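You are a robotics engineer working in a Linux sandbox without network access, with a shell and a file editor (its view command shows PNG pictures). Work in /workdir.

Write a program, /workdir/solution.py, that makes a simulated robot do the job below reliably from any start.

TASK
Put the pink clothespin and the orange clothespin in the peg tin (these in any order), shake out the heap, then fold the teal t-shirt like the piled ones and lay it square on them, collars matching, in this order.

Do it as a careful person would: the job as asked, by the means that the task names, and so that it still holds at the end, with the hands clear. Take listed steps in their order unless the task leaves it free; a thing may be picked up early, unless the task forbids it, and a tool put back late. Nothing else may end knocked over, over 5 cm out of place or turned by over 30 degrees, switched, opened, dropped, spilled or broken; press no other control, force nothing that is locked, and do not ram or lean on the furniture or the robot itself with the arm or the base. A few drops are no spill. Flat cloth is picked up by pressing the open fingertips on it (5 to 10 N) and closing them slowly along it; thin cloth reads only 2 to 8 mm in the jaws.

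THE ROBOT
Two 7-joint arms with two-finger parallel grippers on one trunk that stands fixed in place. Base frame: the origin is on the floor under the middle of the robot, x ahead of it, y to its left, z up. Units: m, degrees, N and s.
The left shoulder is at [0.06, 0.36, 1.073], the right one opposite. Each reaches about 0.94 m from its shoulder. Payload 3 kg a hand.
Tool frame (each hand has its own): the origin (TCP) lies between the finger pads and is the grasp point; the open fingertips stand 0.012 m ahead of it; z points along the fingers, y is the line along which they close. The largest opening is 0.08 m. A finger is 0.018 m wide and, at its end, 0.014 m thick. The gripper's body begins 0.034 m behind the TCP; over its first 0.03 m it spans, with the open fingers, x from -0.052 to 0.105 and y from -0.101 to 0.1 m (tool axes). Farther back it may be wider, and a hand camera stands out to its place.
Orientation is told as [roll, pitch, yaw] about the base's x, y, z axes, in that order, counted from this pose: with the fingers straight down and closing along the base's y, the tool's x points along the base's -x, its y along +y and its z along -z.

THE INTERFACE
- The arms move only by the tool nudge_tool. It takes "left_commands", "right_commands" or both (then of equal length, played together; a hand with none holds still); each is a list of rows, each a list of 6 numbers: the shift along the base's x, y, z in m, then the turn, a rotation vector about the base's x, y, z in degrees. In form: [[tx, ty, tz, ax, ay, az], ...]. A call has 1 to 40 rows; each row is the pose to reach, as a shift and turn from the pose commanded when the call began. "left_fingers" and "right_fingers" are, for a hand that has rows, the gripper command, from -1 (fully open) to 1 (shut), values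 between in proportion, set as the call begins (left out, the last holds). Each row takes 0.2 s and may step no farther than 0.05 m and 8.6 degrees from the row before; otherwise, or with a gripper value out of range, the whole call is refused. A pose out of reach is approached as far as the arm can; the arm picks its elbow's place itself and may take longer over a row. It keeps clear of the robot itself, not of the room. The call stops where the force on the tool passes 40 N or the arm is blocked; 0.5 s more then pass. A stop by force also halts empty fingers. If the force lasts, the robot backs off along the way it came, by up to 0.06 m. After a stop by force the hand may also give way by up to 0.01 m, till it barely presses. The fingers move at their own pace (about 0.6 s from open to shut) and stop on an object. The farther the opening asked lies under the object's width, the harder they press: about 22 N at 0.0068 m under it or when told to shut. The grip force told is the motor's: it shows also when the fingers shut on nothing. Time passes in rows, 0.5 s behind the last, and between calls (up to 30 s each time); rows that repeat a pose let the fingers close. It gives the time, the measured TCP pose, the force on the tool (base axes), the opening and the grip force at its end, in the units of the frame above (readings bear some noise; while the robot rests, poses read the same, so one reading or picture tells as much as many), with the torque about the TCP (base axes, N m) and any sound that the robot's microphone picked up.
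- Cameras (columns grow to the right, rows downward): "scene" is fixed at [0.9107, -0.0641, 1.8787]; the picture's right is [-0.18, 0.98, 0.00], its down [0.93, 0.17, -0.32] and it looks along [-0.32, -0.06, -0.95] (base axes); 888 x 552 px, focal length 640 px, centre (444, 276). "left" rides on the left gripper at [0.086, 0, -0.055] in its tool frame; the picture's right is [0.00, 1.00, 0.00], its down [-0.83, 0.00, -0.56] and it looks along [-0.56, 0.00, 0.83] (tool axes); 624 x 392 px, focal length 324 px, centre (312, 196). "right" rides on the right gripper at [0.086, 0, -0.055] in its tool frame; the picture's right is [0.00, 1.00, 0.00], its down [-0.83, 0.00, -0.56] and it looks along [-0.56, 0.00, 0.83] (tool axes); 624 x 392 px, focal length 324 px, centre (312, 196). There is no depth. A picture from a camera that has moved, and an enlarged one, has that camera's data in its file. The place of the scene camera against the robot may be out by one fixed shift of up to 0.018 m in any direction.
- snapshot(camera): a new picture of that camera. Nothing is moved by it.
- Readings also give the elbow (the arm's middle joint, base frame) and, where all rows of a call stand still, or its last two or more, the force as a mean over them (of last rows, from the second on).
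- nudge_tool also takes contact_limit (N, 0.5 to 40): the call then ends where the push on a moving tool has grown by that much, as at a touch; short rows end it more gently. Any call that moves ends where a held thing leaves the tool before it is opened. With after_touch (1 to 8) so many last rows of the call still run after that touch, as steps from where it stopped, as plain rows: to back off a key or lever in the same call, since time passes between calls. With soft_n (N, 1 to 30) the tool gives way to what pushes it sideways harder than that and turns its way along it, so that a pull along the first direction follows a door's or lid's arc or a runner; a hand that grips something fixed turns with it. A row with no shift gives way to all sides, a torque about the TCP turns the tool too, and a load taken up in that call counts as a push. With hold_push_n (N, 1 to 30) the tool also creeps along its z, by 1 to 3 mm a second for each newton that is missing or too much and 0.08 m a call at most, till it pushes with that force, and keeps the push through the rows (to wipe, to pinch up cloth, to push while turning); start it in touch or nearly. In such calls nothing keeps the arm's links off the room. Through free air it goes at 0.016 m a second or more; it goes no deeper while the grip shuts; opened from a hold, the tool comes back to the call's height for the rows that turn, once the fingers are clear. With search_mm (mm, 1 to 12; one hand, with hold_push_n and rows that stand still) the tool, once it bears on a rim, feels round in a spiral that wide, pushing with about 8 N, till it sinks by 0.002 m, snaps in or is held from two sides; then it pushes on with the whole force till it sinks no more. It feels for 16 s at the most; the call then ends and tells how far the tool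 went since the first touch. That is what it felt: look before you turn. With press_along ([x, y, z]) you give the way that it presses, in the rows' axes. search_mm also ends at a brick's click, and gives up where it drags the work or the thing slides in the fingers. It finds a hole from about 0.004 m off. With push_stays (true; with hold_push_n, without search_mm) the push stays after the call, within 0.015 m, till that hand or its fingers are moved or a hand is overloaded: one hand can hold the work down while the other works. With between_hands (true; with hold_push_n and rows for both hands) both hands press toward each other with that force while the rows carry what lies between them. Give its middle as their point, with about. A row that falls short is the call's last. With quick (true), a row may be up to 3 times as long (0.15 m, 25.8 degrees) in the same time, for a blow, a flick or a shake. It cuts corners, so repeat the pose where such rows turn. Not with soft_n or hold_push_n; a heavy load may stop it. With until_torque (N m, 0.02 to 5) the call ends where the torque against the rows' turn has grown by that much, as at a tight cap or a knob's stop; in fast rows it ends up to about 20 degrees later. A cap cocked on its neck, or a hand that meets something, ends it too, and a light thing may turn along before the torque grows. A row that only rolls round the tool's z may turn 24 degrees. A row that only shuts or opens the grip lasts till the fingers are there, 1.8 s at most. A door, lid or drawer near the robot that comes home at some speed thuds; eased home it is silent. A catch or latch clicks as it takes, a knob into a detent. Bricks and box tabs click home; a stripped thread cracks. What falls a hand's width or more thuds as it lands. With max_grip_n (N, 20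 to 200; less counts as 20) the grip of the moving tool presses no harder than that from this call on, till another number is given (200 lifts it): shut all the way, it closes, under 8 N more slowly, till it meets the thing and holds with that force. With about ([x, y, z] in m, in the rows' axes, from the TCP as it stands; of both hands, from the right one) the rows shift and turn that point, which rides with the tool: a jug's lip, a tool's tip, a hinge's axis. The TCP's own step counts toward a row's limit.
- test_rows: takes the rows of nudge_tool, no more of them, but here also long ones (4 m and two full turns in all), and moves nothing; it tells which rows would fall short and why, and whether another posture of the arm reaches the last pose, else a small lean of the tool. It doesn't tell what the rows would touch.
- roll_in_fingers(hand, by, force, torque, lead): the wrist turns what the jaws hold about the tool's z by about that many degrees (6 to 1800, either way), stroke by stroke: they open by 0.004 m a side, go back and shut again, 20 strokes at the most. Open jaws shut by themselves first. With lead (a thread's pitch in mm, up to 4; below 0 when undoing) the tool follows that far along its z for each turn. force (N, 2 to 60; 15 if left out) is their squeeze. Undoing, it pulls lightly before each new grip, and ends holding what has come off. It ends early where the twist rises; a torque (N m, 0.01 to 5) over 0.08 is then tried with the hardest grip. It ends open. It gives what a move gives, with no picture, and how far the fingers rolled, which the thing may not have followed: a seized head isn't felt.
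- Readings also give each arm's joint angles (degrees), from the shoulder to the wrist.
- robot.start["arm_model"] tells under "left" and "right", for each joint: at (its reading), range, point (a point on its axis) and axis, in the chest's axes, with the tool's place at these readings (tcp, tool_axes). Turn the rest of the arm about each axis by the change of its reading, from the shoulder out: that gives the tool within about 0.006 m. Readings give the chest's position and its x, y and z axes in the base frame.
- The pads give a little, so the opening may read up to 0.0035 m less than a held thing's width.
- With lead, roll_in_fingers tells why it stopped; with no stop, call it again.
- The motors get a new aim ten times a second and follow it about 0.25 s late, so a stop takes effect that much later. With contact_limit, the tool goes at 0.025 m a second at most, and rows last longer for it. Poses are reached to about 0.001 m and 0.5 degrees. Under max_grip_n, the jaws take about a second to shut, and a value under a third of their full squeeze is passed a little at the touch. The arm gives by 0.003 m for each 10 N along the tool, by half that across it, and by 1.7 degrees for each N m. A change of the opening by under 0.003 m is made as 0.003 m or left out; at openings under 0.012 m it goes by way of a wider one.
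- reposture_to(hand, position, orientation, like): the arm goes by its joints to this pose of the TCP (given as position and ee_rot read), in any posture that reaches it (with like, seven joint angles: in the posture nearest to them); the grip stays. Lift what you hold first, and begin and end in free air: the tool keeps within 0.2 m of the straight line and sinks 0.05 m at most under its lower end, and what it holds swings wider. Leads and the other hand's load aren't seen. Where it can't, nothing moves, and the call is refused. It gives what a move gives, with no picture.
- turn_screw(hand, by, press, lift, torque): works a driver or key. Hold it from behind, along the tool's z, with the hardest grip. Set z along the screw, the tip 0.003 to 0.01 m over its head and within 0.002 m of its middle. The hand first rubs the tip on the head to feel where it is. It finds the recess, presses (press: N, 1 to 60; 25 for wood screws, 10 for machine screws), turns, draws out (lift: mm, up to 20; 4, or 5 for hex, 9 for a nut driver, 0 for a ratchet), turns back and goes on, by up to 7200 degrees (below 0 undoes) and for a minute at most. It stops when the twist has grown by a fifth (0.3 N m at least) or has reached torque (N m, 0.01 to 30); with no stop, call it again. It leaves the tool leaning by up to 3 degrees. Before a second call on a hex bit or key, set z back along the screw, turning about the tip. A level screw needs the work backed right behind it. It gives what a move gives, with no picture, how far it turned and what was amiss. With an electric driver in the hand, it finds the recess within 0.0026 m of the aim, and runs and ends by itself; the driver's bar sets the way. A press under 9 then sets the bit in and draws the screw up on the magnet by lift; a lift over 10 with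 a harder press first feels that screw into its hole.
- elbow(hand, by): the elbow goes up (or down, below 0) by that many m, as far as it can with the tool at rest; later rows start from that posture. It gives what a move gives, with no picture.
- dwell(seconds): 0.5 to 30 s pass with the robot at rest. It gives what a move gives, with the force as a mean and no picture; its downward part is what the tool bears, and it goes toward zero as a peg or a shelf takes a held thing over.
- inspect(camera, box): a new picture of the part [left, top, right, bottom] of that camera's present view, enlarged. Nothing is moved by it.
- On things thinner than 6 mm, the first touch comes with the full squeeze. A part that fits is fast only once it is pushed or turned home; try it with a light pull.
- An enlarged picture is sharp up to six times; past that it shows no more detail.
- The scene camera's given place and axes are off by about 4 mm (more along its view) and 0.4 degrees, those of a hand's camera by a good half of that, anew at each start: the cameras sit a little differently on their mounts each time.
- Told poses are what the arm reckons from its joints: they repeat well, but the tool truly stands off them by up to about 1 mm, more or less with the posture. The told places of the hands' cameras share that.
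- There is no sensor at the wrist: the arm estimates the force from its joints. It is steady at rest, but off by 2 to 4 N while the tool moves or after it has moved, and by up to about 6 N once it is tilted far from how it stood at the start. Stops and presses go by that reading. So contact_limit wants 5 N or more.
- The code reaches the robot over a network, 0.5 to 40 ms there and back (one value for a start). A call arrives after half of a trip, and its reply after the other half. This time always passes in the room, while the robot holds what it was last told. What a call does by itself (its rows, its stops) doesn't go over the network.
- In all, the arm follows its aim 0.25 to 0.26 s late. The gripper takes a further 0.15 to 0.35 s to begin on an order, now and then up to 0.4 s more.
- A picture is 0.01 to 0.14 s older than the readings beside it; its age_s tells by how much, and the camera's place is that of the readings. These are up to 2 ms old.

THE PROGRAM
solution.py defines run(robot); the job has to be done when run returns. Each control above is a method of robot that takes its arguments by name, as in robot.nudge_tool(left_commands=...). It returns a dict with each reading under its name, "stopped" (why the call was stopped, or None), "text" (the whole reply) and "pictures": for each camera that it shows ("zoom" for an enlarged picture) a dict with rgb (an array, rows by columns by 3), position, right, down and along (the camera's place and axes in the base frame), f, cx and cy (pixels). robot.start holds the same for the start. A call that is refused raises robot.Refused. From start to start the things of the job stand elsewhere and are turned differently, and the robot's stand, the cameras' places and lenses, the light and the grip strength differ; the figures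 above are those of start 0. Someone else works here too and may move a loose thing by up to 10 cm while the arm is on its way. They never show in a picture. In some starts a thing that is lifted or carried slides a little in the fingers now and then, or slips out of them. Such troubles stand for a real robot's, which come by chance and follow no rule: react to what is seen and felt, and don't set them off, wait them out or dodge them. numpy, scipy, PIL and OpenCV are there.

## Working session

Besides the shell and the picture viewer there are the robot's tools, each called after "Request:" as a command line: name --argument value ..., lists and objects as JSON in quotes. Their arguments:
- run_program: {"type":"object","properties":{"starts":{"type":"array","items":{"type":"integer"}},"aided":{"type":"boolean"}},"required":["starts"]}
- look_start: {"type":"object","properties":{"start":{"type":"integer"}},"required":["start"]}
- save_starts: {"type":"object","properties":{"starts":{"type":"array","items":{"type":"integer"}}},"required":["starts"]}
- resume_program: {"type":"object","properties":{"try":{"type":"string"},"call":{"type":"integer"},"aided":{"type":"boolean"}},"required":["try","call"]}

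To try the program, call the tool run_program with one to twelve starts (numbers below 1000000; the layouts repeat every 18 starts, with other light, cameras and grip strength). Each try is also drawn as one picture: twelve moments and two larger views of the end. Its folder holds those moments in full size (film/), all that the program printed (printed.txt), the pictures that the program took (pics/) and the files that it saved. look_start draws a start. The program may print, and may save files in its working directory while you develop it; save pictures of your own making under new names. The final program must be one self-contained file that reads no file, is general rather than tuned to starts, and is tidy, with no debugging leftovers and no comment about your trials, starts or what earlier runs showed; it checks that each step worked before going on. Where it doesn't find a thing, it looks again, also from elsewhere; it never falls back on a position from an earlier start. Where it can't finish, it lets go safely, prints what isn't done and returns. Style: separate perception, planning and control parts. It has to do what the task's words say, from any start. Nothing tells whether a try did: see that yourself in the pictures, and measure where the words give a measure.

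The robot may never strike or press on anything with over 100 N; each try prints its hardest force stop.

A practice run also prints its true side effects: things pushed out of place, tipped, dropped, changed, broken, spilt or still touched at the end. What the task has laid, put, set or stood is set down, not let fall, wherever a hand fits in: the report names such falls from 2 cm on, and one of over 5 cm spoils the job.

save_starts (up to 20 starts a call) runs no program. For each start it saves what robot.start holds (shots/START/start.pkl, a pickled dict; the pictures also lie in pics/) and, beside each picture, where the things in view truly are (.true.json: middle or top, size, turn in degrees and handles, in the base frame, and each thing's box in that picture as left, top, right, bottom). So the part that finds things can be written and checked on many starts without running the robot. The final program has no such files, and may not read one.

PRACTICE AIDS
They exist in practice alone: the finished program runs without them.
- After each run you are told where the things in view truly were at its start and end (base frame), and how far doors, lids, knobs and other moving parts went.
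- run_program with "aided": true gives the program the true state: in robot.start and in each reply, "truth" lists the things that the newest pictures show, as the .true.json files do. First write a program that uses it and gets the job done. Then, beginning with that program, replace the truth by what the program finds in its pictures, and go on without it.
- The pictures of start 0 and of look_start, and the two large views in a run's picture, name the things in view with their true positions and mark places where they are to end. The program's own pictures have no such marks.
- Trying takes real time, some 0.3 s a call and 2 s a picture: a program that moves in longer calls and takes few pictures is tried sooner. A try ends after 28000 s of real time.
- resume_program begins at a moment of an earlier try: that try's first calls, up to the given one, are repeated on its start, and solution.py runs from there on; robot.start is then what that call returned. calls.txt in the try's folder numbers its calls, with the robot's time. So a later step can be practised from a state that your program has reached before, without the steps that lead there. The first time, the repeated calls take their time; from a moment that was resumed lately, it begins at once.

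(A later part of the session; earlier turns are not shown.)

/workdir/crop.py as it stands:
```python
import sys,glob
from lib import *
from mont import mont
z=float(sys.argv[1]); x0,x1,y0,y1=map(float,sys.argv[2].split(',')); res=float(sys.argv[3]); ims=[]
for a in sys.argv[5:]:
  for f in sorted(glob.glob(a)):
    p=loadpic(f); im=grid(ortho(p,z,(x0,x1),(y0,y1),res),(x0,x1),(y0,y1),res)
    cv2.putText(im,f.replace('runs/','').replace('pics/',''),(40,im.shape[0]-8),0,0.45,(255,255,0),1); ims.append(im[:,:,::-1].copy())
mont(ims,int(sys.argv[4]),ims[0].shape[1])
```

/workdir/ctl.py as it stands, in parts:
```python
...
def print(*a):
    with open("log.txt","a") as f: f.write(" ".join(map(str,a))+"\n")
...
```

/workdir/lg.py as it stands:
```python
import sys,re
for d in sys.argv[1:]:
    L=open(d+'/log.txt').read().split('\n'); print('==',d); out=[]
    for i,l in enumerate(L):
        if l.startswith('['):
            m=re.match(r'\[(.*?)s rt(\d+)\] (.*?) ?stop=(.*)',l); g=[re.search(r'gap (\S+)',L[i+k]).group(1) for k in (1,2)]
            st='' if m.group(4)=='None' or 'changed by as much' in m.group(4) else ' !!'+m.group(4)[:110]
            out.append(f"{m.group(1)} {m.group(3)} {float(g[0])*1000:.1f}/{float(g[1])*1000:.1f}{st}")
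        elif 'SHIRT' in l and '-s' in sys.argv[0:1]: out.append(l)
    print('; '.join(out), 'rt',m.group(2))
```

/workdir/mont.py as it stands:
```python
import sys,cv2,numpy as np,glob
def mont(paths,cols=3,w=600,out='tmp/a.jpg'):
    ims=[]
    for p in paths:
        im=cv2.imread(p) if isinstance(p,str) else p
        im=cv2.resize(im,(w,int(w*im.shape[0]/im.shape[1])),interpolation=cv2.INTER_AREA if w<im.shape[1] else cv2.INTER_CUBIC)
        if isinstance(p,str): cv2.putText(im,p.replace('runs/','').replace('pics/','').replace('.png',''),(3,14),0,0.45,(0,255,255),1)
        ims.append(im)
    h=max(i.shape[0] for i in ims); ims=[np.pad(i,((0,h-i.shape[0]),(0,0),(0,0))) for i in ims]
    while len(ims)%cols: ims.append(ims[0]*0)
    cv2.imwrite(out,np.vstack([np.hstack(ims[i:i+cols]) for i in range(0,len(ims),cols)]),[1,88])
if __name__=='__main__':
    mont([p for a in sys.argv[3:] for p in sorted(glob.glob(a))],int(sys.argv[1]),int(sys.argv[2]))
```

View /workdir/tmp/a.jpg

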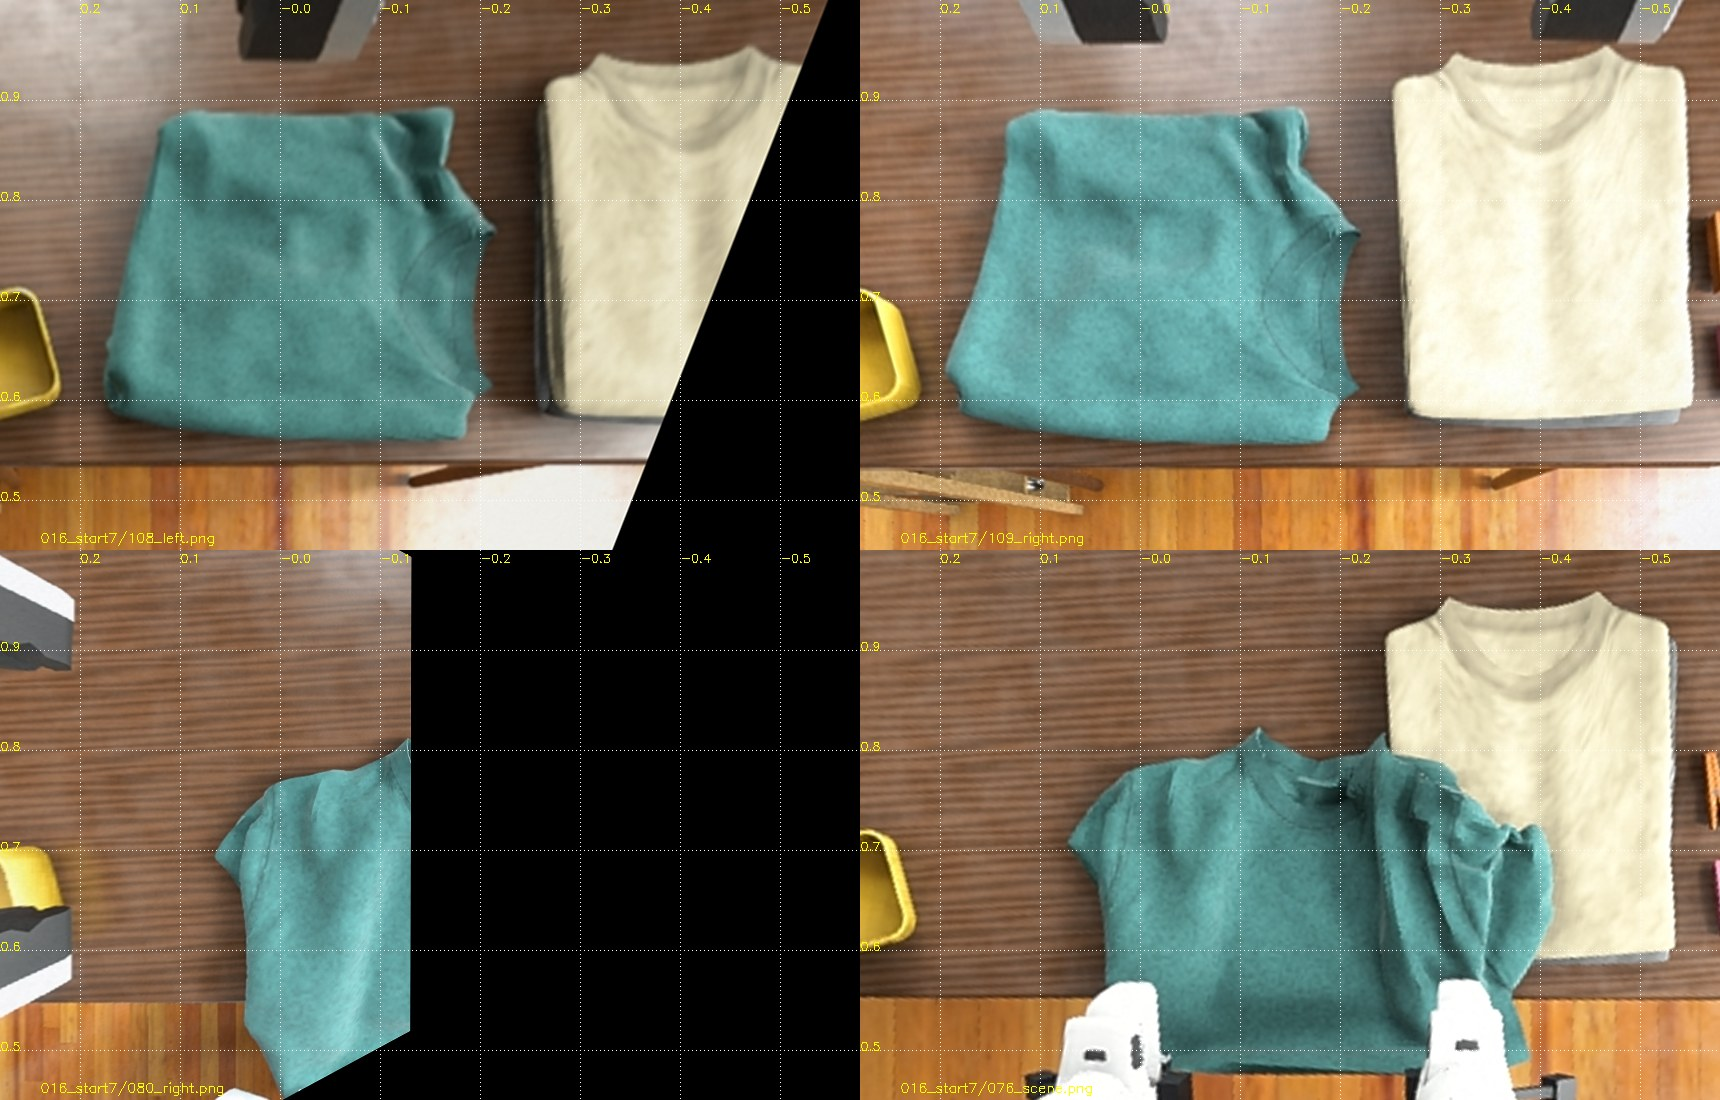

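```bash
cd /workdir && python3 lg.py runs/006_start* | cut -c1-700; sed -n '/^def run/,$p' runs/006_start7/solution.py; sed -n '/^def front/,/^def /p' runs/006_start7/solution.py | head -50
```

```text
== runs/006_start0
3.1  80.0/80.0; 5.8 above 45.1/80.0; 7.5 touch 45.1/80.0; 9.4 close 2.6/80.0; 14.3 up 2.6/80.0; 16.6 tail 2.6/80.0; 19.7 above 2.6/49.9; 21.4 touch 2.6/49.9; 26.9 close 2.6/3.8; 31.5 diag 2.6/3.5; 35.1 lay 2.6/3.5; 36.2 open 40.6/3.5; 40.3 view 40.6/3.5; 42.2 above 40.6/3.5; 42.9 touch 40.6/3.5; 44.0 close 0.0/3.5; 48.3 side 0.0/3.5 rt 609
== runs/006_start1
3.0  80.2/80.2; 5.6 above 44.8/80.2; 7.3 touch 44.8/80.2; 9.2 close 2.3/80.2; 14.1 up 2.3/80.2; 17.0 tail 2.3/80.2; 20.3 above 2.3/50.2; 22.1 touch 2.3/50.2; 23.6 close 2.3/3.0; 28.8 diag 2.3/3.0; 32.6 lay 2.3/3.0; 33.7 open 40.3/3.0; 37.6 view 40.3/3.0; 40.2 above 40.3/3.0; 41.8 touch 40.3/3.0; 47.4 close 3.4/3.0; 52.1 side 3.4/3.0 rt 674
== runs/006_start11
3.0  79.9/79.9; 6.7 above 45.1/79.9; 8.4 touch 45.1/79.9; 10.3 close 2.4/79.9; 15.2 up 2.4/79.9; 17.3 tail 2.4/79.9; 20.4 above 2.4/49.9; 22.1 touch 2.4/49.9; 24.3 close 2.4/7.0; 28.6 diag 2.4/6.0; 32.4 lay 2.4/6.0; 33.7 open 40.3/6.0; 37.8 view 40.3/6.0; 39.6 above 40.3/6.0; 40.3 touch 40.3/6.0; 41.6 close 0.0/6.0; 43.0 side 0.0/6.0 rt 488
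== runs/006_start17
3.0  80.0/80.0; 5.5 above 45.0/80.0; 7.2 touch 45.0/80.0; 10.1 close 2.2/80.0; 15.0 up 2.2/80.0; 17.1 tail 2.2/80.0; 20.1 above 2.2/50.0; 21.6 touch 2.2/50.0; 24.1 close 2.2/4.5; 28.4 diag 2.2/4.5; 31.8 lay 2.2/4.5; 33.0 open 40.3/4.5; 36.9 view 40.3/4.5; 40.0 above 40.3/4.5; 41.5 touch 40.3/4.5; 47.0 close 2.2/4.5; 51.9 side 2.0/4.5; 54.7 fling 2.0/4.5; 56.9 drag 2.0/4.3; 62.9 open 40.0/40.3; 64.9  40.0/40.3; 67.8 view 40.0/40.3; 72.1 above 30.0/30.2; 73.8 touch 30.0/30.2; 75.5 touch 30.0/30.2; 81.0 close 2.5/2.7; 84.5 lift 2.5/2.7; 88.5 flap2 2.5/2.7; 92.2 over 2.5/2.7; 94.2 open 30.5/29.7; 96.1  30.5/29.7; 98.0 view 30.5/29.7 rt 1118
== runs/006_start2
3.7  80.2/80.2; 6.4 above 44.8/80.2; 8.2 touch 44.8/80.2; 10.5 close 2.3/80.2; 15.4 up 2.3/80.2; 17.6 tail 2.3/80.2; 21.2 above 2.3/50.2; 22.9 touch 2.3/50.2; 24.6 close 2.3/4.9; 28.9 diag 2.3/4.6; 32.4 lay 2.3/4.6; 33.7 open 40.3/4.6; 37.6 view 40.3/4.6; 40.6 above 40.3/4.6; 42.1 touch 40.3/4.6; 47.6 close 2.7/4.6; 52.1 side 0.8/4.6 !!stopped in row 21 (left hand): the held thing left the tool; the commanded pose is now the measured one; 55.2 fling 0.8/4.6; 57.5 drag 0.8/4.6; 58.6 open 39.9/39.5; 59.7  39.9/39.5; 61.7 view 39.9/39.5; 65.3 above 30.0/29.6; 66.5 touch 30.0/29.6; 81.4 touch 30.0/29.6; 82.5 close 0.0/0.0; 83.2 lift 0.0/0.0; 84.4 flap2 0.0/0.0; 85.5 over 0.0/0.0; 86.8 open 30.0/
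== runs/006_start3
3.0  80.2/80.2; 5.5 above 44.8/80.2; 7.3 touch 44.8/80.2; 10.2 close 2.3/80.2; 15.1 up 2.3/80.2; 17.4 tail 2.3/80.2; 20.5 above 2.3/50.2; 22.3 touch 2.3/50.2; 24.4 close 2.3/3.4; 28.9 diag 2.3/3.0; 32.5 lay 2.3/3.0; 33.8 open 40.3/3.0; 37.7 view 40.3/3.0; 40.3 above 40.3/3.0; 42.0 touch 40.3/3.0; 47.5 close 3.4/3.0; 52.3 side 3.4/3.0 rt 664
== runs/006_start4
3.0  80.2/80.2; 6.7 above 44.8/80.2; 8.4 touch 44.8/80.2; 13.9 close 3.0/80.2; 18.9 up 3.0/80.2; 21.0 tail 3.0/80.2; 24.1 above 3.0/50.2; 25.6 touch 3.0/50.2; 27.4 close 3.0/8.0; 31.7 diag 3.0/6.8; 36.4 lay 3.0/6.8; 37.5 open 39.9/6.8; 41.4 view 39.9/6.8; 44.4 above 39.5/6.8; 45.3 touch 39.9/6.8; 46.4 close 0.0/6.8; 51.9 side 0.0/6.8 rt 661
== runs/006_start7
3.1  80.0/80.0; 5.8 above 45.0/80.0; 7.6 touch 45.0/80.0; 9.6 close 2.5/80.0; 14.5 up 2.5/80.0; 17.4 tail 2.5/80.0; 20.8 above 2.5/50.0; 22.4 touch 2.5/50.0; 23.7 close 2.5/5.5; 28.3 diag 2.5/5.0; 32.0 lay 2.5/5.0; 33.4 open 40.5/5.0; 37.3 view 40.5/5.0; 40.0 above 40.5/5.0; 40.8 touch 40.5/5.0; 41.9 close 0.0/5.0; 46.2 side 0.0/5.0 rt 688
def run(robot):
    c=Ctl(robot); print('wall',time.time())
    n=STARTX[robot.start['left_position'][0]]
    t=[x for x in robot.start['truth'] if x['name']=='teal t-shirt'][0]
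    p=np.array(t['own_corners'][2]); ctr=np.array(t['centre'])
    p=p+0.005*(ctr-p)/np.linalg.norm(ctr-p)
    c.move('right',[0.5,-0.30,1.1],fwd(90,0))
    pinch(c,'left',p,0)
    c.path({'left':[([0.68,0.02,1.2],lean('left',[0.68,0],-30,45)),([0.66,-0.04,1.6],lean('left',[0.66,0],-30,88))]},tag='up',hold=2)
    P,R=c.cmd['left']
    c.path({'left':[([0.66,-0.04,1.52],R),([0.64,0.14,1.38],lean('left',[0.62,0.24],-15,70))]},tag='tail')
    K=shirt(c,'right')
    p=K[0]+[0,0.01,0]
    pinch(c,'right',p,90,gap=0.05)
    Rl=fwd(-90,35); Rr=fwd(90,35)
    c.path({'left':[([0.6,0.28,1.45],None),([0.56,0.35,1.30],Rl)],'right':[([0.6,-0.1,1.05],None),([0.56,-0.38,1.30],Rr)]},tag='diag',hold=1)
    c.path({'left':[([0.60,0.35,1.22],Rl),([0.84,0.33,1.02],Rl),([0.86,0.22,0.88],Rl)],'right':[([0.60,-0.38,1.22],Rr),([0.84,-0.38,1.02],Rr),([0.84,-0.38,0.95],Rr)]},tag='lay')
    c.move('left',f=fing(0.04),tag='open')
    c.path({'left':[([0.8,0.2,1.05],None),([0.55,0.05,1.1],rpy(0,0,0))]},tag='view')
    K=shirt(c,'left')
    p=K[3]+[0.015,0,0]
    pinch(c,'left',p,-90+40,gap=0.04)
    yl,yr=0.055,-0.47
    def both(x,z,tilt,dz=0.09): 
        a=np.array([x,yl,z+dz/2]); b=np.array([x,yr,z-dz/2]); return (a,auto('left',a,-90,30,0.68)),(b,auto('right',b,90,30,0.68))
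    a,b=both(0.45,1.42,40)
    c.path({'left':[([0.62,-0.05,1.1],None),a],'right':[([0.7,-0.42,1.15],None),b]},tag='side',hold=3)
    shirt(c)
    V=n%3
    tr={0:[(0.58,1.42,48),(0.71,1.42,58),(0.80,1.40,66),(0.80,1.36,66),(0.76,1.24,58),(0.71,1.12,48),(0.67,1.0,38)],
        1:[(0.58,1.42,48),(0.71,1.42,58),(0.80,1.40,66),(0.76,1.28,58),(0.71,1.15,48),(0.67,1.02,38)],
        2:[(0.55,1.42,48),(0.65,1.42,54),(0.75,1.40,62),(0.82,1.34,66),(0.82,1.24,62),(0.76,1.12,52),(0.68,1.0,40)]}[V]
    rows=[both(*r) for r in tr]
    c.rows({'left':[r[0] for r in rows],'right':[r[1] for r in rows]},quick=True,tag='fling')
    shirt(c)
    c.move2([0.47,yl,0.80],fwd(-90,25),[0.575,yr,0.825],fwd(90,20),tag='drag')
    shirt(c)
    c.move2(f=fing(0.04),tag='open')
    c.move2([0.44,yl,0.9],None,[0.55,yr,0.92],None)
    K=view(c)
    hm=(K[0]+K[1])/2; v=K[4]-hm; v[2]=0; v/=np.linalg.norm(v); u=np.array([-v[1],v[0],0])
    hm=hm+u*0
    ps=K[4]+0.143*u-0.055*v; ph=hm+0.143*u+0.02*v; ps[2]=0.75; ph[2]=0.79
    pinch2(c,{'left':ps,'right':ph},{'left':-90,'right':90},gap=0.03)
    c.snap('left'); c.snap('right')
    d=np.linalg.norm(ps-ph)+0.005; yr=ph[1]; yl=yr+d
    def b2(x,z,tilt,dr=0.03): return {h:(p,auto(h,p,w,15) if x>0.7 or z>1 else fwd(w,tilt)) for h,p,w in (('left',np.array([x,yl,z]),-90),('right',np.array([x,yr,z+dr]),90))}
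    def go(L,**k): c.path({h:[b2(*w)[h] for w in L] for h in ('left','right')},**k)
    go([(0.66,1.0,15),(0.58,1.27,30)],tag='lift',hold=2)
    shirt(c)
    W=(n//3)%2
    if W==0: go([(0.64,1.22,35),(0.88,1.03,50)],tag='flap2')
    else: go([(0.64,1.20,35),(0.90,1.0,52),(0.90,0.97,52)],tag='flap2')
    shirt(c)
    go([(0.80,0.93,38),(0.68,0.82,22),(0.58,0.785,20,0.04)],tag='over')
    shirt(c); c.snap('left'); c.snap('right')
    c.move2(f=fing(0.03),tag='open')
    go([(0.54,0.88,20)])
    view(c)
    print('wall',time.time())
```

```bash
cd /workdir && python3 mont.py 3 620 runs/005_start7/pics/01*_right.png runs/005_start7/pics/018_scene.png runs/005_start7/pics/033_left.png runs/005_start7/pics/034_right.png runs/005_start11/pics/015_right.png; grep -h SHIRT runs/006_start7/log.txt | cut -c1-140
```

```text
   SHIRT [[0.759, -0.006, 0.755], [0.616, 0.107, 0.851], [0.648, 0.138, 1.377], [0.706, -0.006, 0.78]] [0.592, 0.164, 1.033] 0.09 [[0.659, 0
   SHIRT [[0.858, -0.4, 0.945], [0.784, -0.149, 0.751], [0.876, 0.25, 0.751], [0.85, -0.395, 0.895]] [0.846, -0.067, 0.751] 0.23 [[0.896, 0.
   SHIRT [[0.468, -0.491, 1.372], [0.564, -0.495, 0.983], [0.392, -0.395, 0.67], [0.452, -0.492, 1.339]] [0.502, -0.492, 0.984] 0.07 [[0.508
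```

View /workdir/tmp/a.jpg

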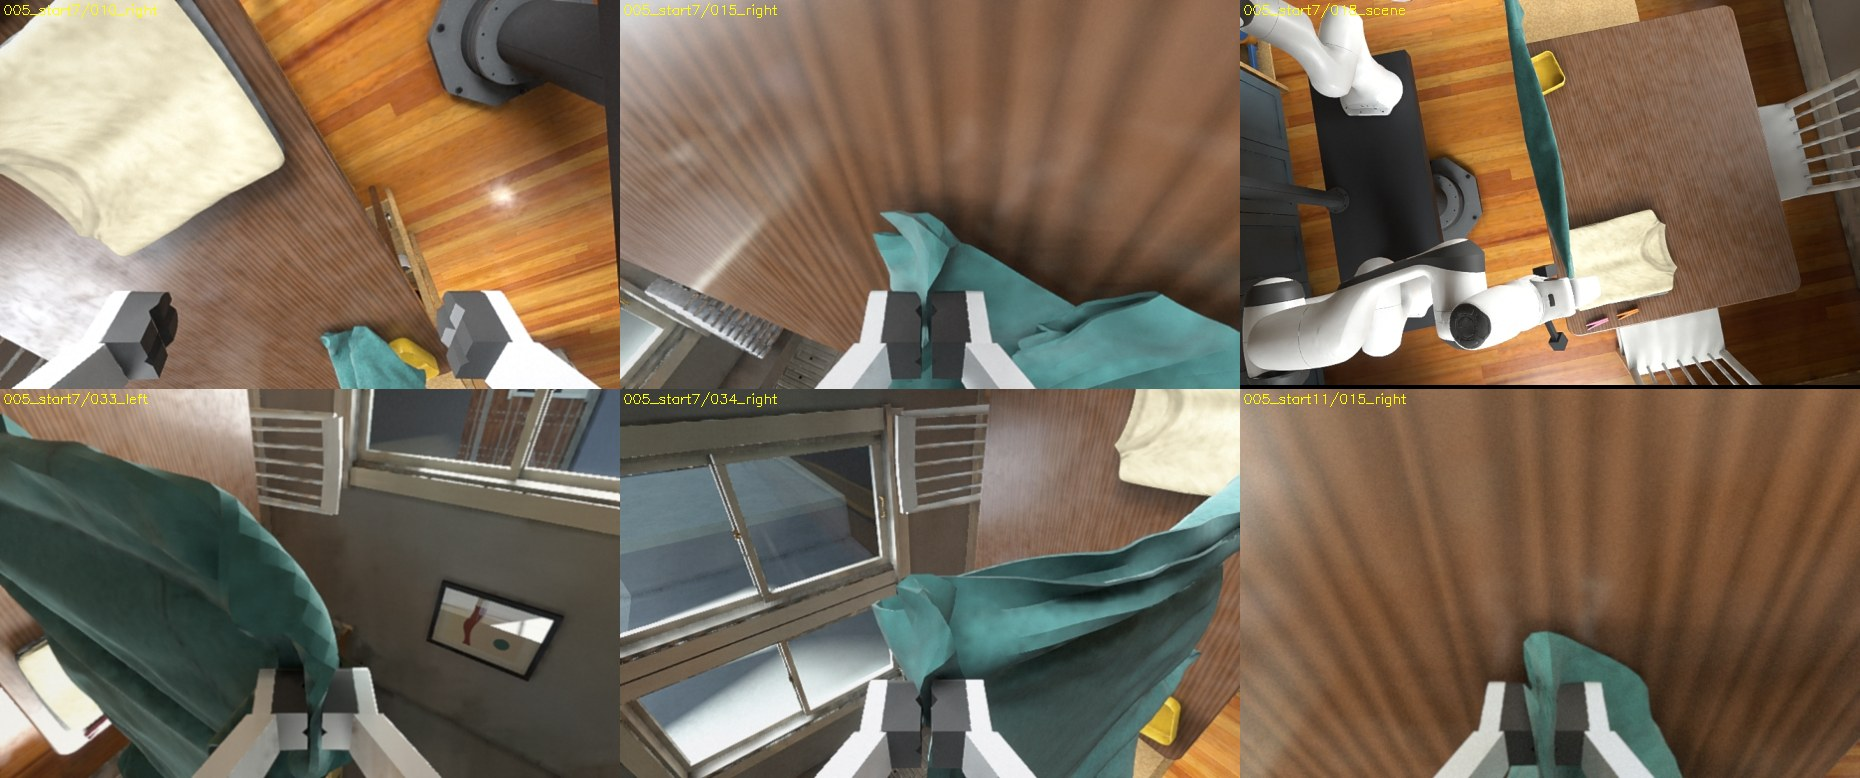

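```bash
cd /workdir && python3 - <<'E'
import json,glob,numpy as np
for n in range(18):
    T={}
    for f in glob.glob(f'shots/{n}/**/*.true.json',recursive=True):
        for t in json.load(open(f))['things']: T.setdefault(t['name'],t)
    out=[]
    for pn in ('pink clothespin','orange clothespin'):
        p=T.get(pn)
        if not p: out.append('--'); continue
        ds=[]
        for s in ('folded beige t-shirt','folded grey t-shirt'):
            if s not in T: continue
            b=T[s]; a=np.radians(b['yaw']+90); nrm=np.array([-np.sin(a),np.cos(a)])
            ds.append(-(np.array(p['centre'][:2])-b['centre'][:2])@nrm-0.143)
        out.append(f"{p['centre'][:2]} yaw {p['yaw']+90:.0f} clr {np.round(ds,3)}")
    b=T['folded beige t-shirt']; g=T.get('folded grey t-shirt',b); t=T.get('peg tin inside',{})
    print(n,*out,'| pile',b['centre'][:2],b['yaw']+90,np.round(np.array(g['centre'][:2])-b['centre'][:2],3),g['yaw']+90,'| tin',t.get('top'),t.get('yaw'),[k for k in T if not any(w in k for w in('clothespin','t-shirt','tin'))])
E
python3 mont.py 6 330 'shots/*/pics/000_right.png'
```

```text
0 [0.677, -0.593] yaw -8 clr [0.046] [0.78, -0.57] yaw 0 clr [0.029] | pile [0.765, -0.399] 3.0 [0. 0.] 3.0 | tin [0.658, 0.321, 0.754] -101.0 []
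1 [0.633, -0.588] yaw -13 clr [0.039] [0.757, -0.592] yaw -4 clr [0.049] | pile [0.765, -0.399] 3.0 [0. 0.] 3.0 | tin [0.631, 0.297, 0.754] -87.0 []Traceback (most recent call last):
  File "<stdin>", line 16, in <module>
KeyError: 'folded beige t-shirt'
```

View /workdir/tmp/a.jpg

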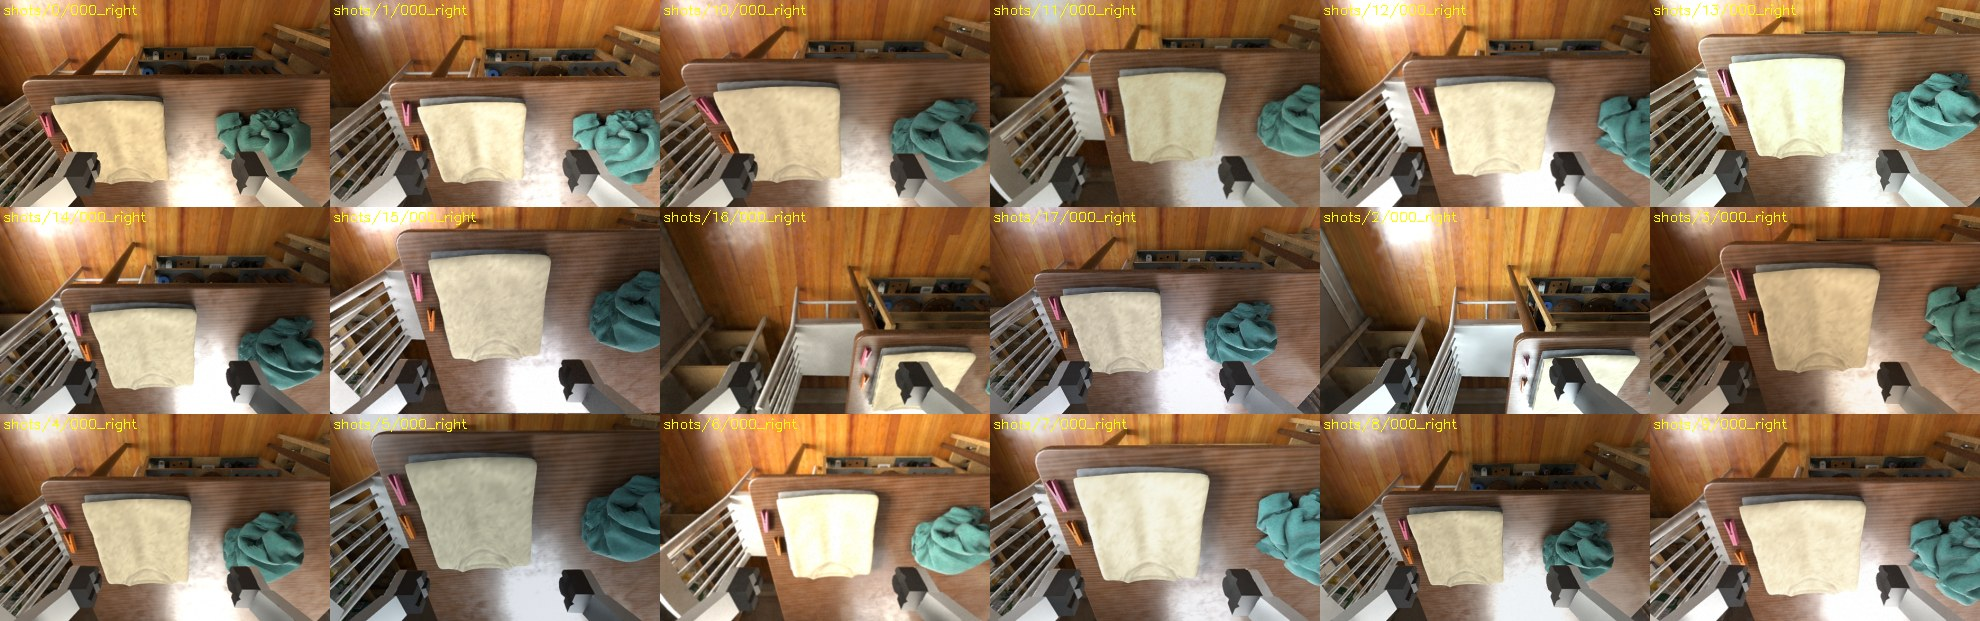

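```bash
cd /workdir && python3 - <<'E'
import json,glob,numpy as np
for n in range(18):
    T={}
    for f in glob.glob(f'shots/{n}/**/*.true.json',recursive=True):
        for t in json.load(open(f))['things']: T.setdefault(t['name'],t)
    out=[]
    for pn in ('pink clothespin','orange clothespin'):
        p=T.get(pn)
        if not p: out.append('--'); continue
        ds=[]
        for s in [k for k in T if k.startswith('folded')]:
            b=T[s]; a=np.radians(b['yaw']+90); nrm=np.array([-np.sin(a),np.cos(a)])
            ds.append(-(np.array(p['centre'][:2])-b['centre'][:2])@nrm-0.143)
        out.append(f"{p['centre'][:2]} yaw {p['yaw']+90:.0f} clr {np.round(ds,3)}")
    print(n,*out,'|',[(k[7:11],T[k]['centre'],T[k]['yaw']+90) for k in T if k.startswith('folded')],'| tin',T.get('peg tin inside',{}).get('top'))
E
python3 crop.py 0.752 0.53,0.95,-0.25,0.35 0.0006 2 runs/005_start11/pics/024_left.png runs/005_start7/pics/024_left.png; cp tmp/a.jpg tmp/b.jpg; python3 crop.py 0.752 0.48,1.15,-0.6,0.3 0.0008 1 runs/008_start7/pics/056_left.png
```

```text
0 [0.677, -0.593] yaw -8 clr [0.046] [0.78, -0.57] yaw 0 clr [0.029] | [('beig', [0.765, -0.399, 0.779], 3.0)] | tin [0.658, 0.321, 0.754]
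1 [0.633, -0.588] yaw -13 clr [0.039] [0.757, -0.592] yaw -4 clr [0.049] | [('beig', [0.765, -0.399, 0.779], 3.0)] | tin [0.631, 0.297, 0.754]
2 [0.65, -0.58] yaw 10 clr [] [0.763, -0.578] yaw 0 clr [] | [] | tin [0.659, 0.321, 0.754]
3 [0.632, -0.586] yaw 4 clr [0.037 0.038] [0.747, -0.575] yaw -1 clr [0.032 0.027] | [('beig', [0.765, -0.399, 0.779], 3.0), ('grey', [0.77, -0.405, 0.759], 0.0)] | tin [0.659, 0.318, 0.754]
4 [0.643, -0.592] yaw 8 clr [0.079 0.078] [0.74, -0.591] yaw -3 clr [0.081 0.075] | [('beig', [0.76, -0.366, 0.779], 2.0), ('grey', [0.766, -0.373, 0.759], -1.0)] | tin [0.682, 0.314, 0.754]
5 [0.664, -0.587] yaw 5 clr [0.039 0.039] [0.772, -0.595] yaw 6 clr [0.053 0.047] | [('beig', [0.765, -0.399, 0.779], 3.0), ('grey', [0.77, -0.405, 0.759], 0.0)] | tin [0.679, 0.298, 0.754]
6 [0.677, -0.592] yaw -6 clr [] [0.78, -0.57] yaw 0 clr [] | [] | tin [0.672, 0.308, 0.754]
7 [0.642, -0.59] yaw 10 clr [0.05  0.049] [0.75, -0.579] yaw 9 clr [0.042 0.036] | [('beig', [0.762, -0.393, 0.779], 2.0), ('grey', [0.769, -0.4, 0.759], -1.0)] | tin [0.639, 0.294, 0.754]
8 [0.657, -0.573] yaw -3 clr [] [0.774, -0.589] yaw 2 clr [] | [] | tin [0.678, 0.317, 0.754]
9 [0.673, -0.58] yaw 0 clr [0.045 0.044] [0.775, -0.579] yaw 4 clr [0.049 0.043] | [('beig', [0.753, -0.388, 0.779], 3.0), ('grey', [0.758, -0.393, 0.759], 0.0)] | tin [0.645, 0.303, 0.754]
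10 [0.66, -0.587] yaw 14 clr [0.039 0.039] [0.774, -0.576] yaw 6 clr [0.034 0.028] | [('beig', [0.765, -0.399, 0.779], 3.0), ('grey', [0.77, -0.405, 0.759], 0.0)] | tin [0.654, 0.312, 0.754]
11 [0.682, -0.598] yaw 0 clr [0.051 0.05 ] [0.774, -0.59] yaw 4 clr [0.048 0.042] | [('beig', [0.765, -0.399, 0.779], 3.0), ('grey', [0.77, -0.405, 0.759], 0.0)] | tin [0.684, 0.337, 0.754]
12 [0.645, -0.584] yaw 9 clr [0.035 0.036] [0.777, -0.573] yaw 1 clr [0.031 0.025] | [('beig', [0.765, -0.399, 0.779], 3.0), ('grey', [0.77, -0.405, 0.759], 0.0)] | tin [0.665, 0.298, 0.754]
13 [0.658, -0.577] yaw 0 clr [0.029 0.029] [0.763, -0.59] yaw 8 clr [0.048 0.042] | [('beig', [0.765, -0.399, 0.779], 3.0), ('grey', [0.77, -0.405, 0.759], 0.0)] | tin [0.657, 0.295, 0.754]
14 [0.648, -0.595] yaw -4 clr [0.047] [0.76, -0.597] yaw 0 clr [0.054] | [('beig', [0.765, -0.399, 0.779], 3.0)] | tin [0.673, 0.291, 0.754]
15 [0.673, -0.593] yaw -7 clr [0.046 0.045] [0.778, -0.58] yaw -10 clr [0.038 0.032] | [('beig', [0.765, -0.399, 0.779], 3.0), ('grey', [0.77, -0.405, 0.759], 0.0)] | tin [0.655, 0.338, 0.754]
16 [0.629, -0.589] yaw -9 clr [] [0.761, -0.576] yaw -6 clr [] | [] | tin [0.654, 0.303, 0.754]
17 [0.649, -0.581] yaw -4 clr [] [0.771, -0.591] yaw -8 clr [] | [] | tin [0.642, 0.323, 0.754]
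```

View /workdir/tmp/b.jpg

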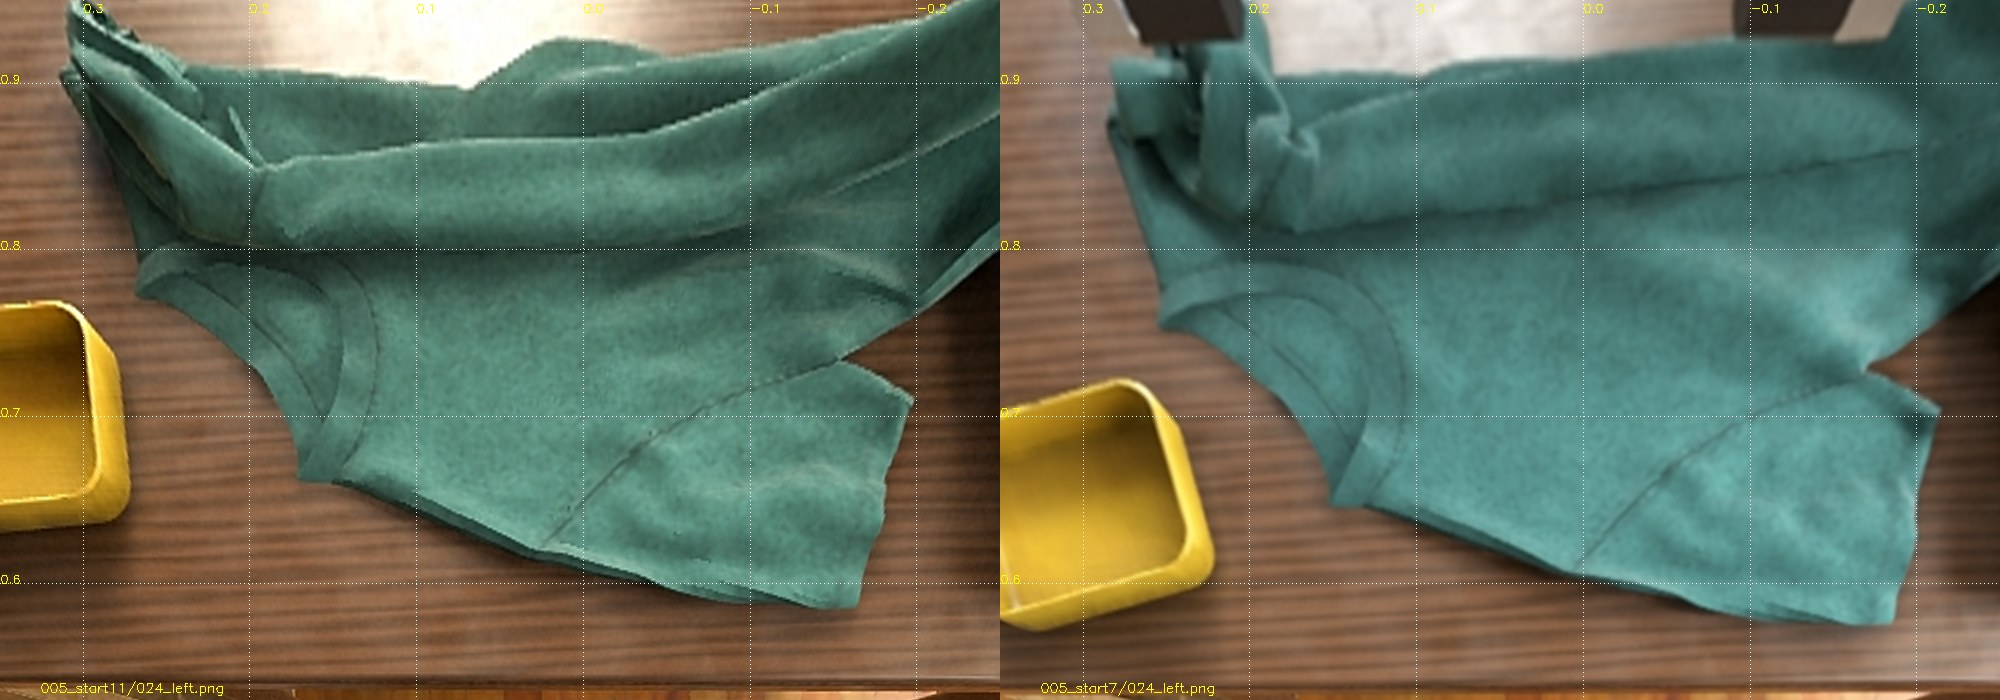

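View /workdir/tmp/a.jpg

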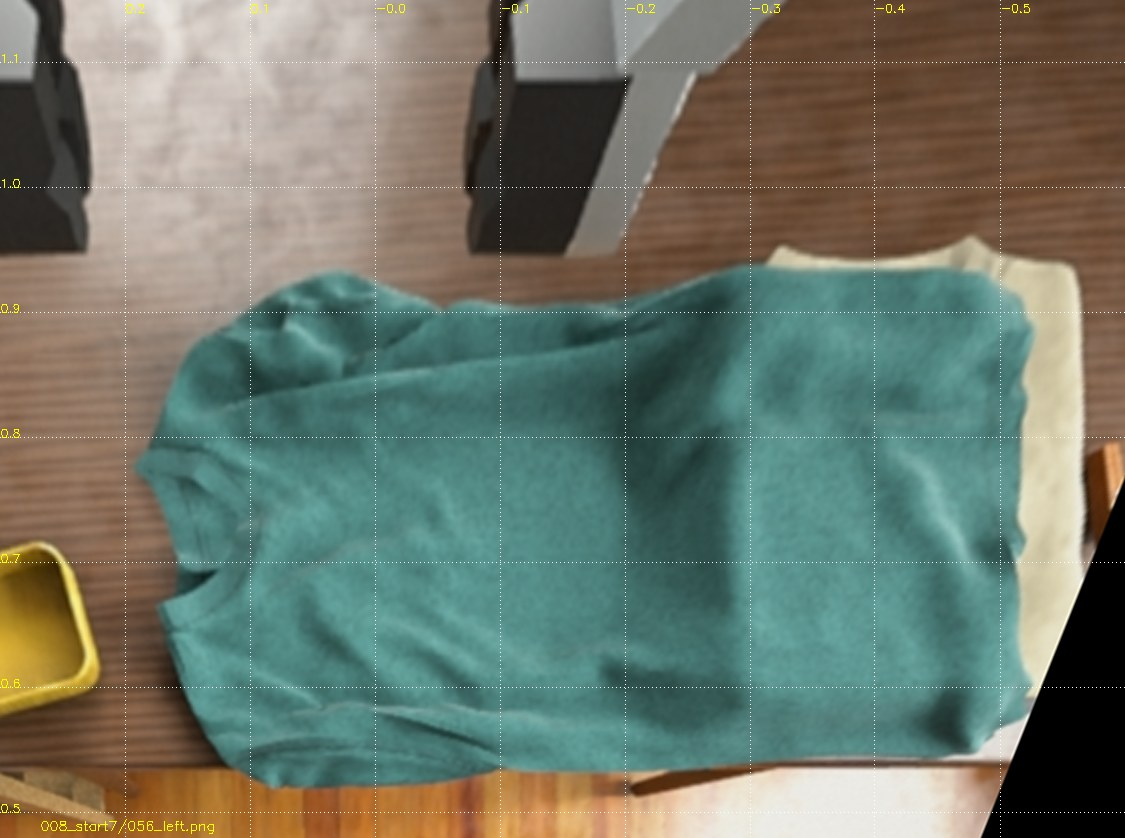

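```bash
cd /workdir && cat chain.py opt.py; sed -n '/^def run/,$p' runs/008_start7/solution.py; grep -h SHIRT runs/008_start7/log.txt | cut -c1-150
```

```text
import numpy as np
def sim(start,rows,L,floor,dtrow=0.2,tau=0.1,cq=1.5,cl=0.3,mu=0.6,tail=0.5,N=18,dt=0.002,trace=False):
    """batch over leading axis: rows (B,K,2), start (B,2); scalars may be (B,)"""
    rows=np.asarray(rows,float); B,K,_=rows.shape; start=np.broadcast_to(np.asarray(start,float),(B,2))
    f=lambda a:np.broadcast_to(np.asarray(a,float),(B,)).copy()
    L,dtrow,tau,cq,cl,mu=map(f,(L,dtrow,tau,cq,cl,mu)); l=(L/N)[:,None]
    X=start[:,None,:]+np.stack([np.zeros((B,N+1)),-l*np.arange(N+1)],-1); V=np.zeros_like(X)
    W=np.concatenate([start[:,None],rows],1); h1=start.copy(); h2=start.copy(); out=[]; ar=np.arange(B)
    for k in range(int(((dtrow*K).max()+tail)/dt)):
        s=np.minimum(k*dt/dtrow,K-1e-9); i=s.astype(int); aim=W[ar,i]+(W[ar,i+1]-W[ar,i])*(s-i)[:,None]
        h1+=(aim-h1)*(dt/tau*2)[:,None]; h2+=(h1-h2)*(dt/tau*2)[:,None]
        T=np.gradient(X,axis=1); T/=np.linalg.norm(T,axis=2,keepdims=True)+1e-9; n=np.stack([-T[...,1],T[...,0]],-1); vn=(V*n).sum(-1,keepdims=True)
        V+=dt*(-cq[:,None,None]*vn*abs(vn)*n-cl[:,None,None]*V); V[...,1]-=9.81*dt
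        P=X+V*dt; P[:,0]=h2
        for it in range(8):
            for a in (0,1):
                d=P[:,a+1::2]-P[:,a:-1:2]; r=np.linalg.norm(d,axis=2,keepdims=True)+1e-12; c=d*(1-l[...,None]/r)/2
                P[:,a:-1:2]+=c; P[:,a+1::2]-=c; P[:,0]=h2
        pen=np.maximum(floor(P[...,0])-P[...,1],0); pen[:,0]=0; P[...,1]+=pen
        dx=P[...,0]-X[...,0]; P[...,0]-=np.clip(dx,-mu[:,None]*pen,mu[:,None]*pen)
        V=(P-X)/dt; X=P
        if trace and k%25==0: out.append(X.copy())
    return (X,np.array(out)) if trace else X
pile=lambda x:np.where(x<0.55,0,np.interp(x,[0.55,0.57,0.94,0.99],[0.75,0.789,0.789,0.75]))
table=lambda x:np.where(x<0.55,0,0.75)
if __name__=='__main__':
    T=[[(0.53,1.36),(0.67,1.36),(0.80,1.34),(0.85,1.21),(0.85,1.07),(0.80,0.95),(0.80,0.95)],
       [(0.53,1.36),(0.67,1.36),(0.80,1.36),(0.84,1.33),(0.82,1.20),(0.78,1.07),(0.74,0.95)],
       [(0.53,1.36),(0.67,1.36),(0.80,1.36),(0.82,1.23),(0.78,1.10),(0.72,0.98),(0.72,0.98)]]
    import itertools
    C=list(itertools.product((0.2,0.25,0.3),(0.1,0.2),(0.5,1.5,4),(0.2,1.0)))
    A=np.repeat(np.array(C),3,0); R=np.array(T*len(C))
    a=sim((0.4,1.36),R,0.44,pile,*A.T)[:,-1,0].reshape(-1,3); b=sim((0.4,1.36),R,0.54,table,*A.T)[:,-1,0].reshape(-1,3)
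    for c,x,y in zip(C,a,b): print(c,x.round(2),y.round(2))
from chain import *
import sys
rng=np.random.default_rng(0)
ENS=np.array([(0.2,0.1,1.5,1.0,0.6),(0.2,0.2,1.5,1.0,0.4),(0.2,0.15,3,0.4,0.6),(0.23,0.15,1,0.5,0.8),(0.2,0.1,0.7,0.4,0.5)])
mode=sys.argv[1]
if mode=='packet':
    CASES=[(0.37,pile)]; end=np.array([0.60,0.82]); xmax=lambda z:np.interp(z,[0.8,0.95,1.25,1.4],[0.66,0.73,0.73,0.68]); zlo=1.19; step=0.142
    mean=np.array([(0.70,1.22),(0.57,1.22),(0.44,1.22),(0.40,1.22),(0.53,1.22),(0.66,1.22),(0.73,1.2),(0.73,1.07),(0.70,0.95)])
else:
    CASES=[(0.54,table),(0.44,pile)]; end=np.array([0.62,0.82]); xmax=lambda z:np.interp(z,[0.8,0.95,1.25,1.4],[0.84,0.9,0.9,0.85]); zlo=1.33; step=0.142
    mean=np.array([(0.8,1.36),(0.67,1.36),(0.54,1.36),(0.43,1.36),(0.56,1.36),(0.69,1.36),(0.82,1.36),(0.87,1.3),(0.86,1.17),(0.82,1.04),(0.77,0.93)])
def fix(W):
    W[:,0,0]=np.maximum(W[:,0,0],0.36); W[:,0,1]=np.clip(W[:,0,1],zlo,1.45)
    for k in range(1,W.shape[1]):
        W[:,k,1]=np.clip(W[:,k,1],0.83,1.45); W[:,k,0]=np.minimum(W[:,k,0],xmax(W[:,k,1]))
        d=W[:,k]-W[:,k-1]; r=np.linalg.norm(d,axis=1,keepdims=True); W[:,k]=W[:,k-1]+d*np.minimum(1,step/(r+1e-9))
    return W
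def score(W):
    B=len(W); tailr=W[:,-1:]+(end-W[:,-1:])*np.array([0.25,0.5,0.75,1])[None,:,None]
    R=np.repeat(np.concatenate([W[:,1:],tailr],1),len(ENS),0); S=np.repeat(W[:,0],len(ENS),0); A=np.tile(ENS,(B,1)); out=[]
    for L,fl in CASES:
        X,tr=sim(S,R,L,fl,*A.T,tail=0.3,trace=True,dt=0.003,N=14)
        down=(tr[:,:,-1,1]<fl(tr[:,:,-1,0])+0.004)&(tr[:,:,-1,0]>0.56)
        far=np.where(down,tr[:,:,-1,0],0).max(0)
        out.append(np.stack([X[:,-1,0]-end[0]-L,far-end[0]-L],-1).reshape(B,len(ENS),2))
    return np.concatenate(out,1)
sd=np.full(mean.shape,0.04)
for it in range(22):
    W=fix(mean+sd*rng.standard_normal((90,)+mean.shape)); W[0]=fix(mean[None].copy())[0]
    o=score(W); v=3*np.minimum(o[...,0],0)+np.minimum(o[...,1],0.1); s=v.mean(1)+0.5*v.min(1); k=np.argsort(-s)[:12]
    if it==0: print('init',o[0].T.round(2))
    mean=W[k].mean(0); sd=W[k].std(0)+0.006
print(mean.round(3).tolist()); print(score(fix(mean[None].copy()))[0].T.round(2))
def run(robot):
    c=Ctl(robot)
    pinch(c,'left',[0.632,0.0],-45,gap=0.04)
    yl,yr=0.09,-0.465
    def both(x,z,dz=0.0):
        a=np.array([x,yl,z+dz/2]); b=np.array([x,yr,z-dz/2]); return (a,soft('left',a,-90)),(b,soft('right',b,90))
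    def play(tr,tag,quick=True):
        rows=[both(*r) for r in tr]
        c.rows({'left':[r[0] for r in rows],'right':[r[1] for r in rows]},quick=quick,tag=tag)
    def goto(*L,hold=0):
        c.path({'left':[both(*w)[0] for w in L],'right':[both(*w)[1] for w in L]},hold=hold,tag='goto')
    a,b=both(0.6,1.36)
    c.path({'left':[([0.63,0.02,1.0],None),a],'right':[([0.75,-0.42,1.05],None),b]},tag='side')
    c.move2(a[0]+[0,0.04,0],None,b[0]-[0,0.04,0],None,contact_limit=5,tag='taut')
    d=c.pos('left')[1]-c.pos('right')[1]-0.004; yl=yr+d; print('d',d)
    for tr in ([(0.53,1.36),(0.67,1.36),(0.80,1.34),(0.85,1.21),(0.85,1.07),(0.80,0.95)],
               [(0.53,1.36),(0.67,1.36),(0.80,1.36),(0.84,1.33),(0.82,1.20),(0.78,1.07),(0.74,0.95)],
               [(0.53,1.36),(0.67,1.36),(0.80,1.36),(0.82,1.23),(0.78,1.10),(0.72,0.98)]):
        goto((0.6,1.36),(0.40,1.36),hold=4); shirt(c)
        play(tr,'fling'); shirt(c)
        goto((0.56,0.81,-0.03)); shirt(c)
    c.move2(f=fing(0.04),tag='open')
    goto((0.54,0.92))
    view(c)
   SHIRT [[0.412, -0.501, 1.344], [0.461, -0.434, 0.913], [0.492, 0.069, 0.818], [0.386, 0.032, 1.218]] [0.421, 0.181, 1.159] 0.17 [[0.405, 0.207, 1.0
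   SHIRT [[0.811, -0.5, 0.933], [0.857, -0.426, 0.791], [0.755, 0.085, 0.757], [0.783, 0.033, 0.807]] [0.86, 0.178, 0.76] 0.34 [[0.933, 0.197, 0.758],
   SHIRT [[0.57, -0.501, 0.808], [0.856, -0.426, 0.791], [0.751, 0.087, 0.753], [0.661, 0.03, 0.751]] [0.742, 0.18, 0.752] 0.66 [[0.874, 0.162, 0.753]
   SHIRT [[0.41, -0.502, 1.344], [0.476, -0.439, 0.915], [0.485, 0.07, 0.816], [0.394, 0.035, 1.215]] [0.413, 0.179, 1.157] 0.17 [[0.434, 0.191, 1.236
   SHIRT [[0.752, -0.5, 0.935], [1.022, -0.442, 0.76], [0.997, 0.068, 0.751], [0.728, 0.039, 0.801]] [0.767, 0.173, 0.752] 0.52 [[1.034, 0.074, 0.754]
   SHIRT [[0.571, -0.501, 0.807], [0.989, -0.445, 0.764], [0.996, 0.069, 0.751], [0.659, 0.032, 0.751]] [0.739, 0.177, 0.752] 0.83 [[1.03, 0.077, 0.75
   SHIRT [[0.412, -0.502, 1.342], [0.467, -0.453, 0.91], [0.49, 0.067, 0.815], [0.388, 0.034, 1.214]] [0.405, 0.177, 1.156] 0.18 [[0.389, 0.199, 1.082
   SHIRT [[0.732, -0.501, 0.962], [0.869, -0.452, 0.799], [0.917, 0.046, 0.751], [0.677, 0.038, 0.837]] [0.736, 0.162, 0.778] 0.39 [[0.878, 0.131, 0.7
   SHIRT [[0.571, -0.501, 0.807], [0.869, -0.452, 0.8], [0.917, 0.046, 0.751], [0.625, 0.033, 0.751]] [0.71, 0.16, 0.752] 0.65 [[0.878, 0.131, 0.76], 
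   SHIRT [[0.561, -0.488, 0.76], [0.869, -0.452, 0.8], [0.917, 0.046, 0.751], [0.623, 0.031, 0.751]] [0.709, 0.16, 0.752] 0.66 [[0.877, 0.131, 0.76], 
```

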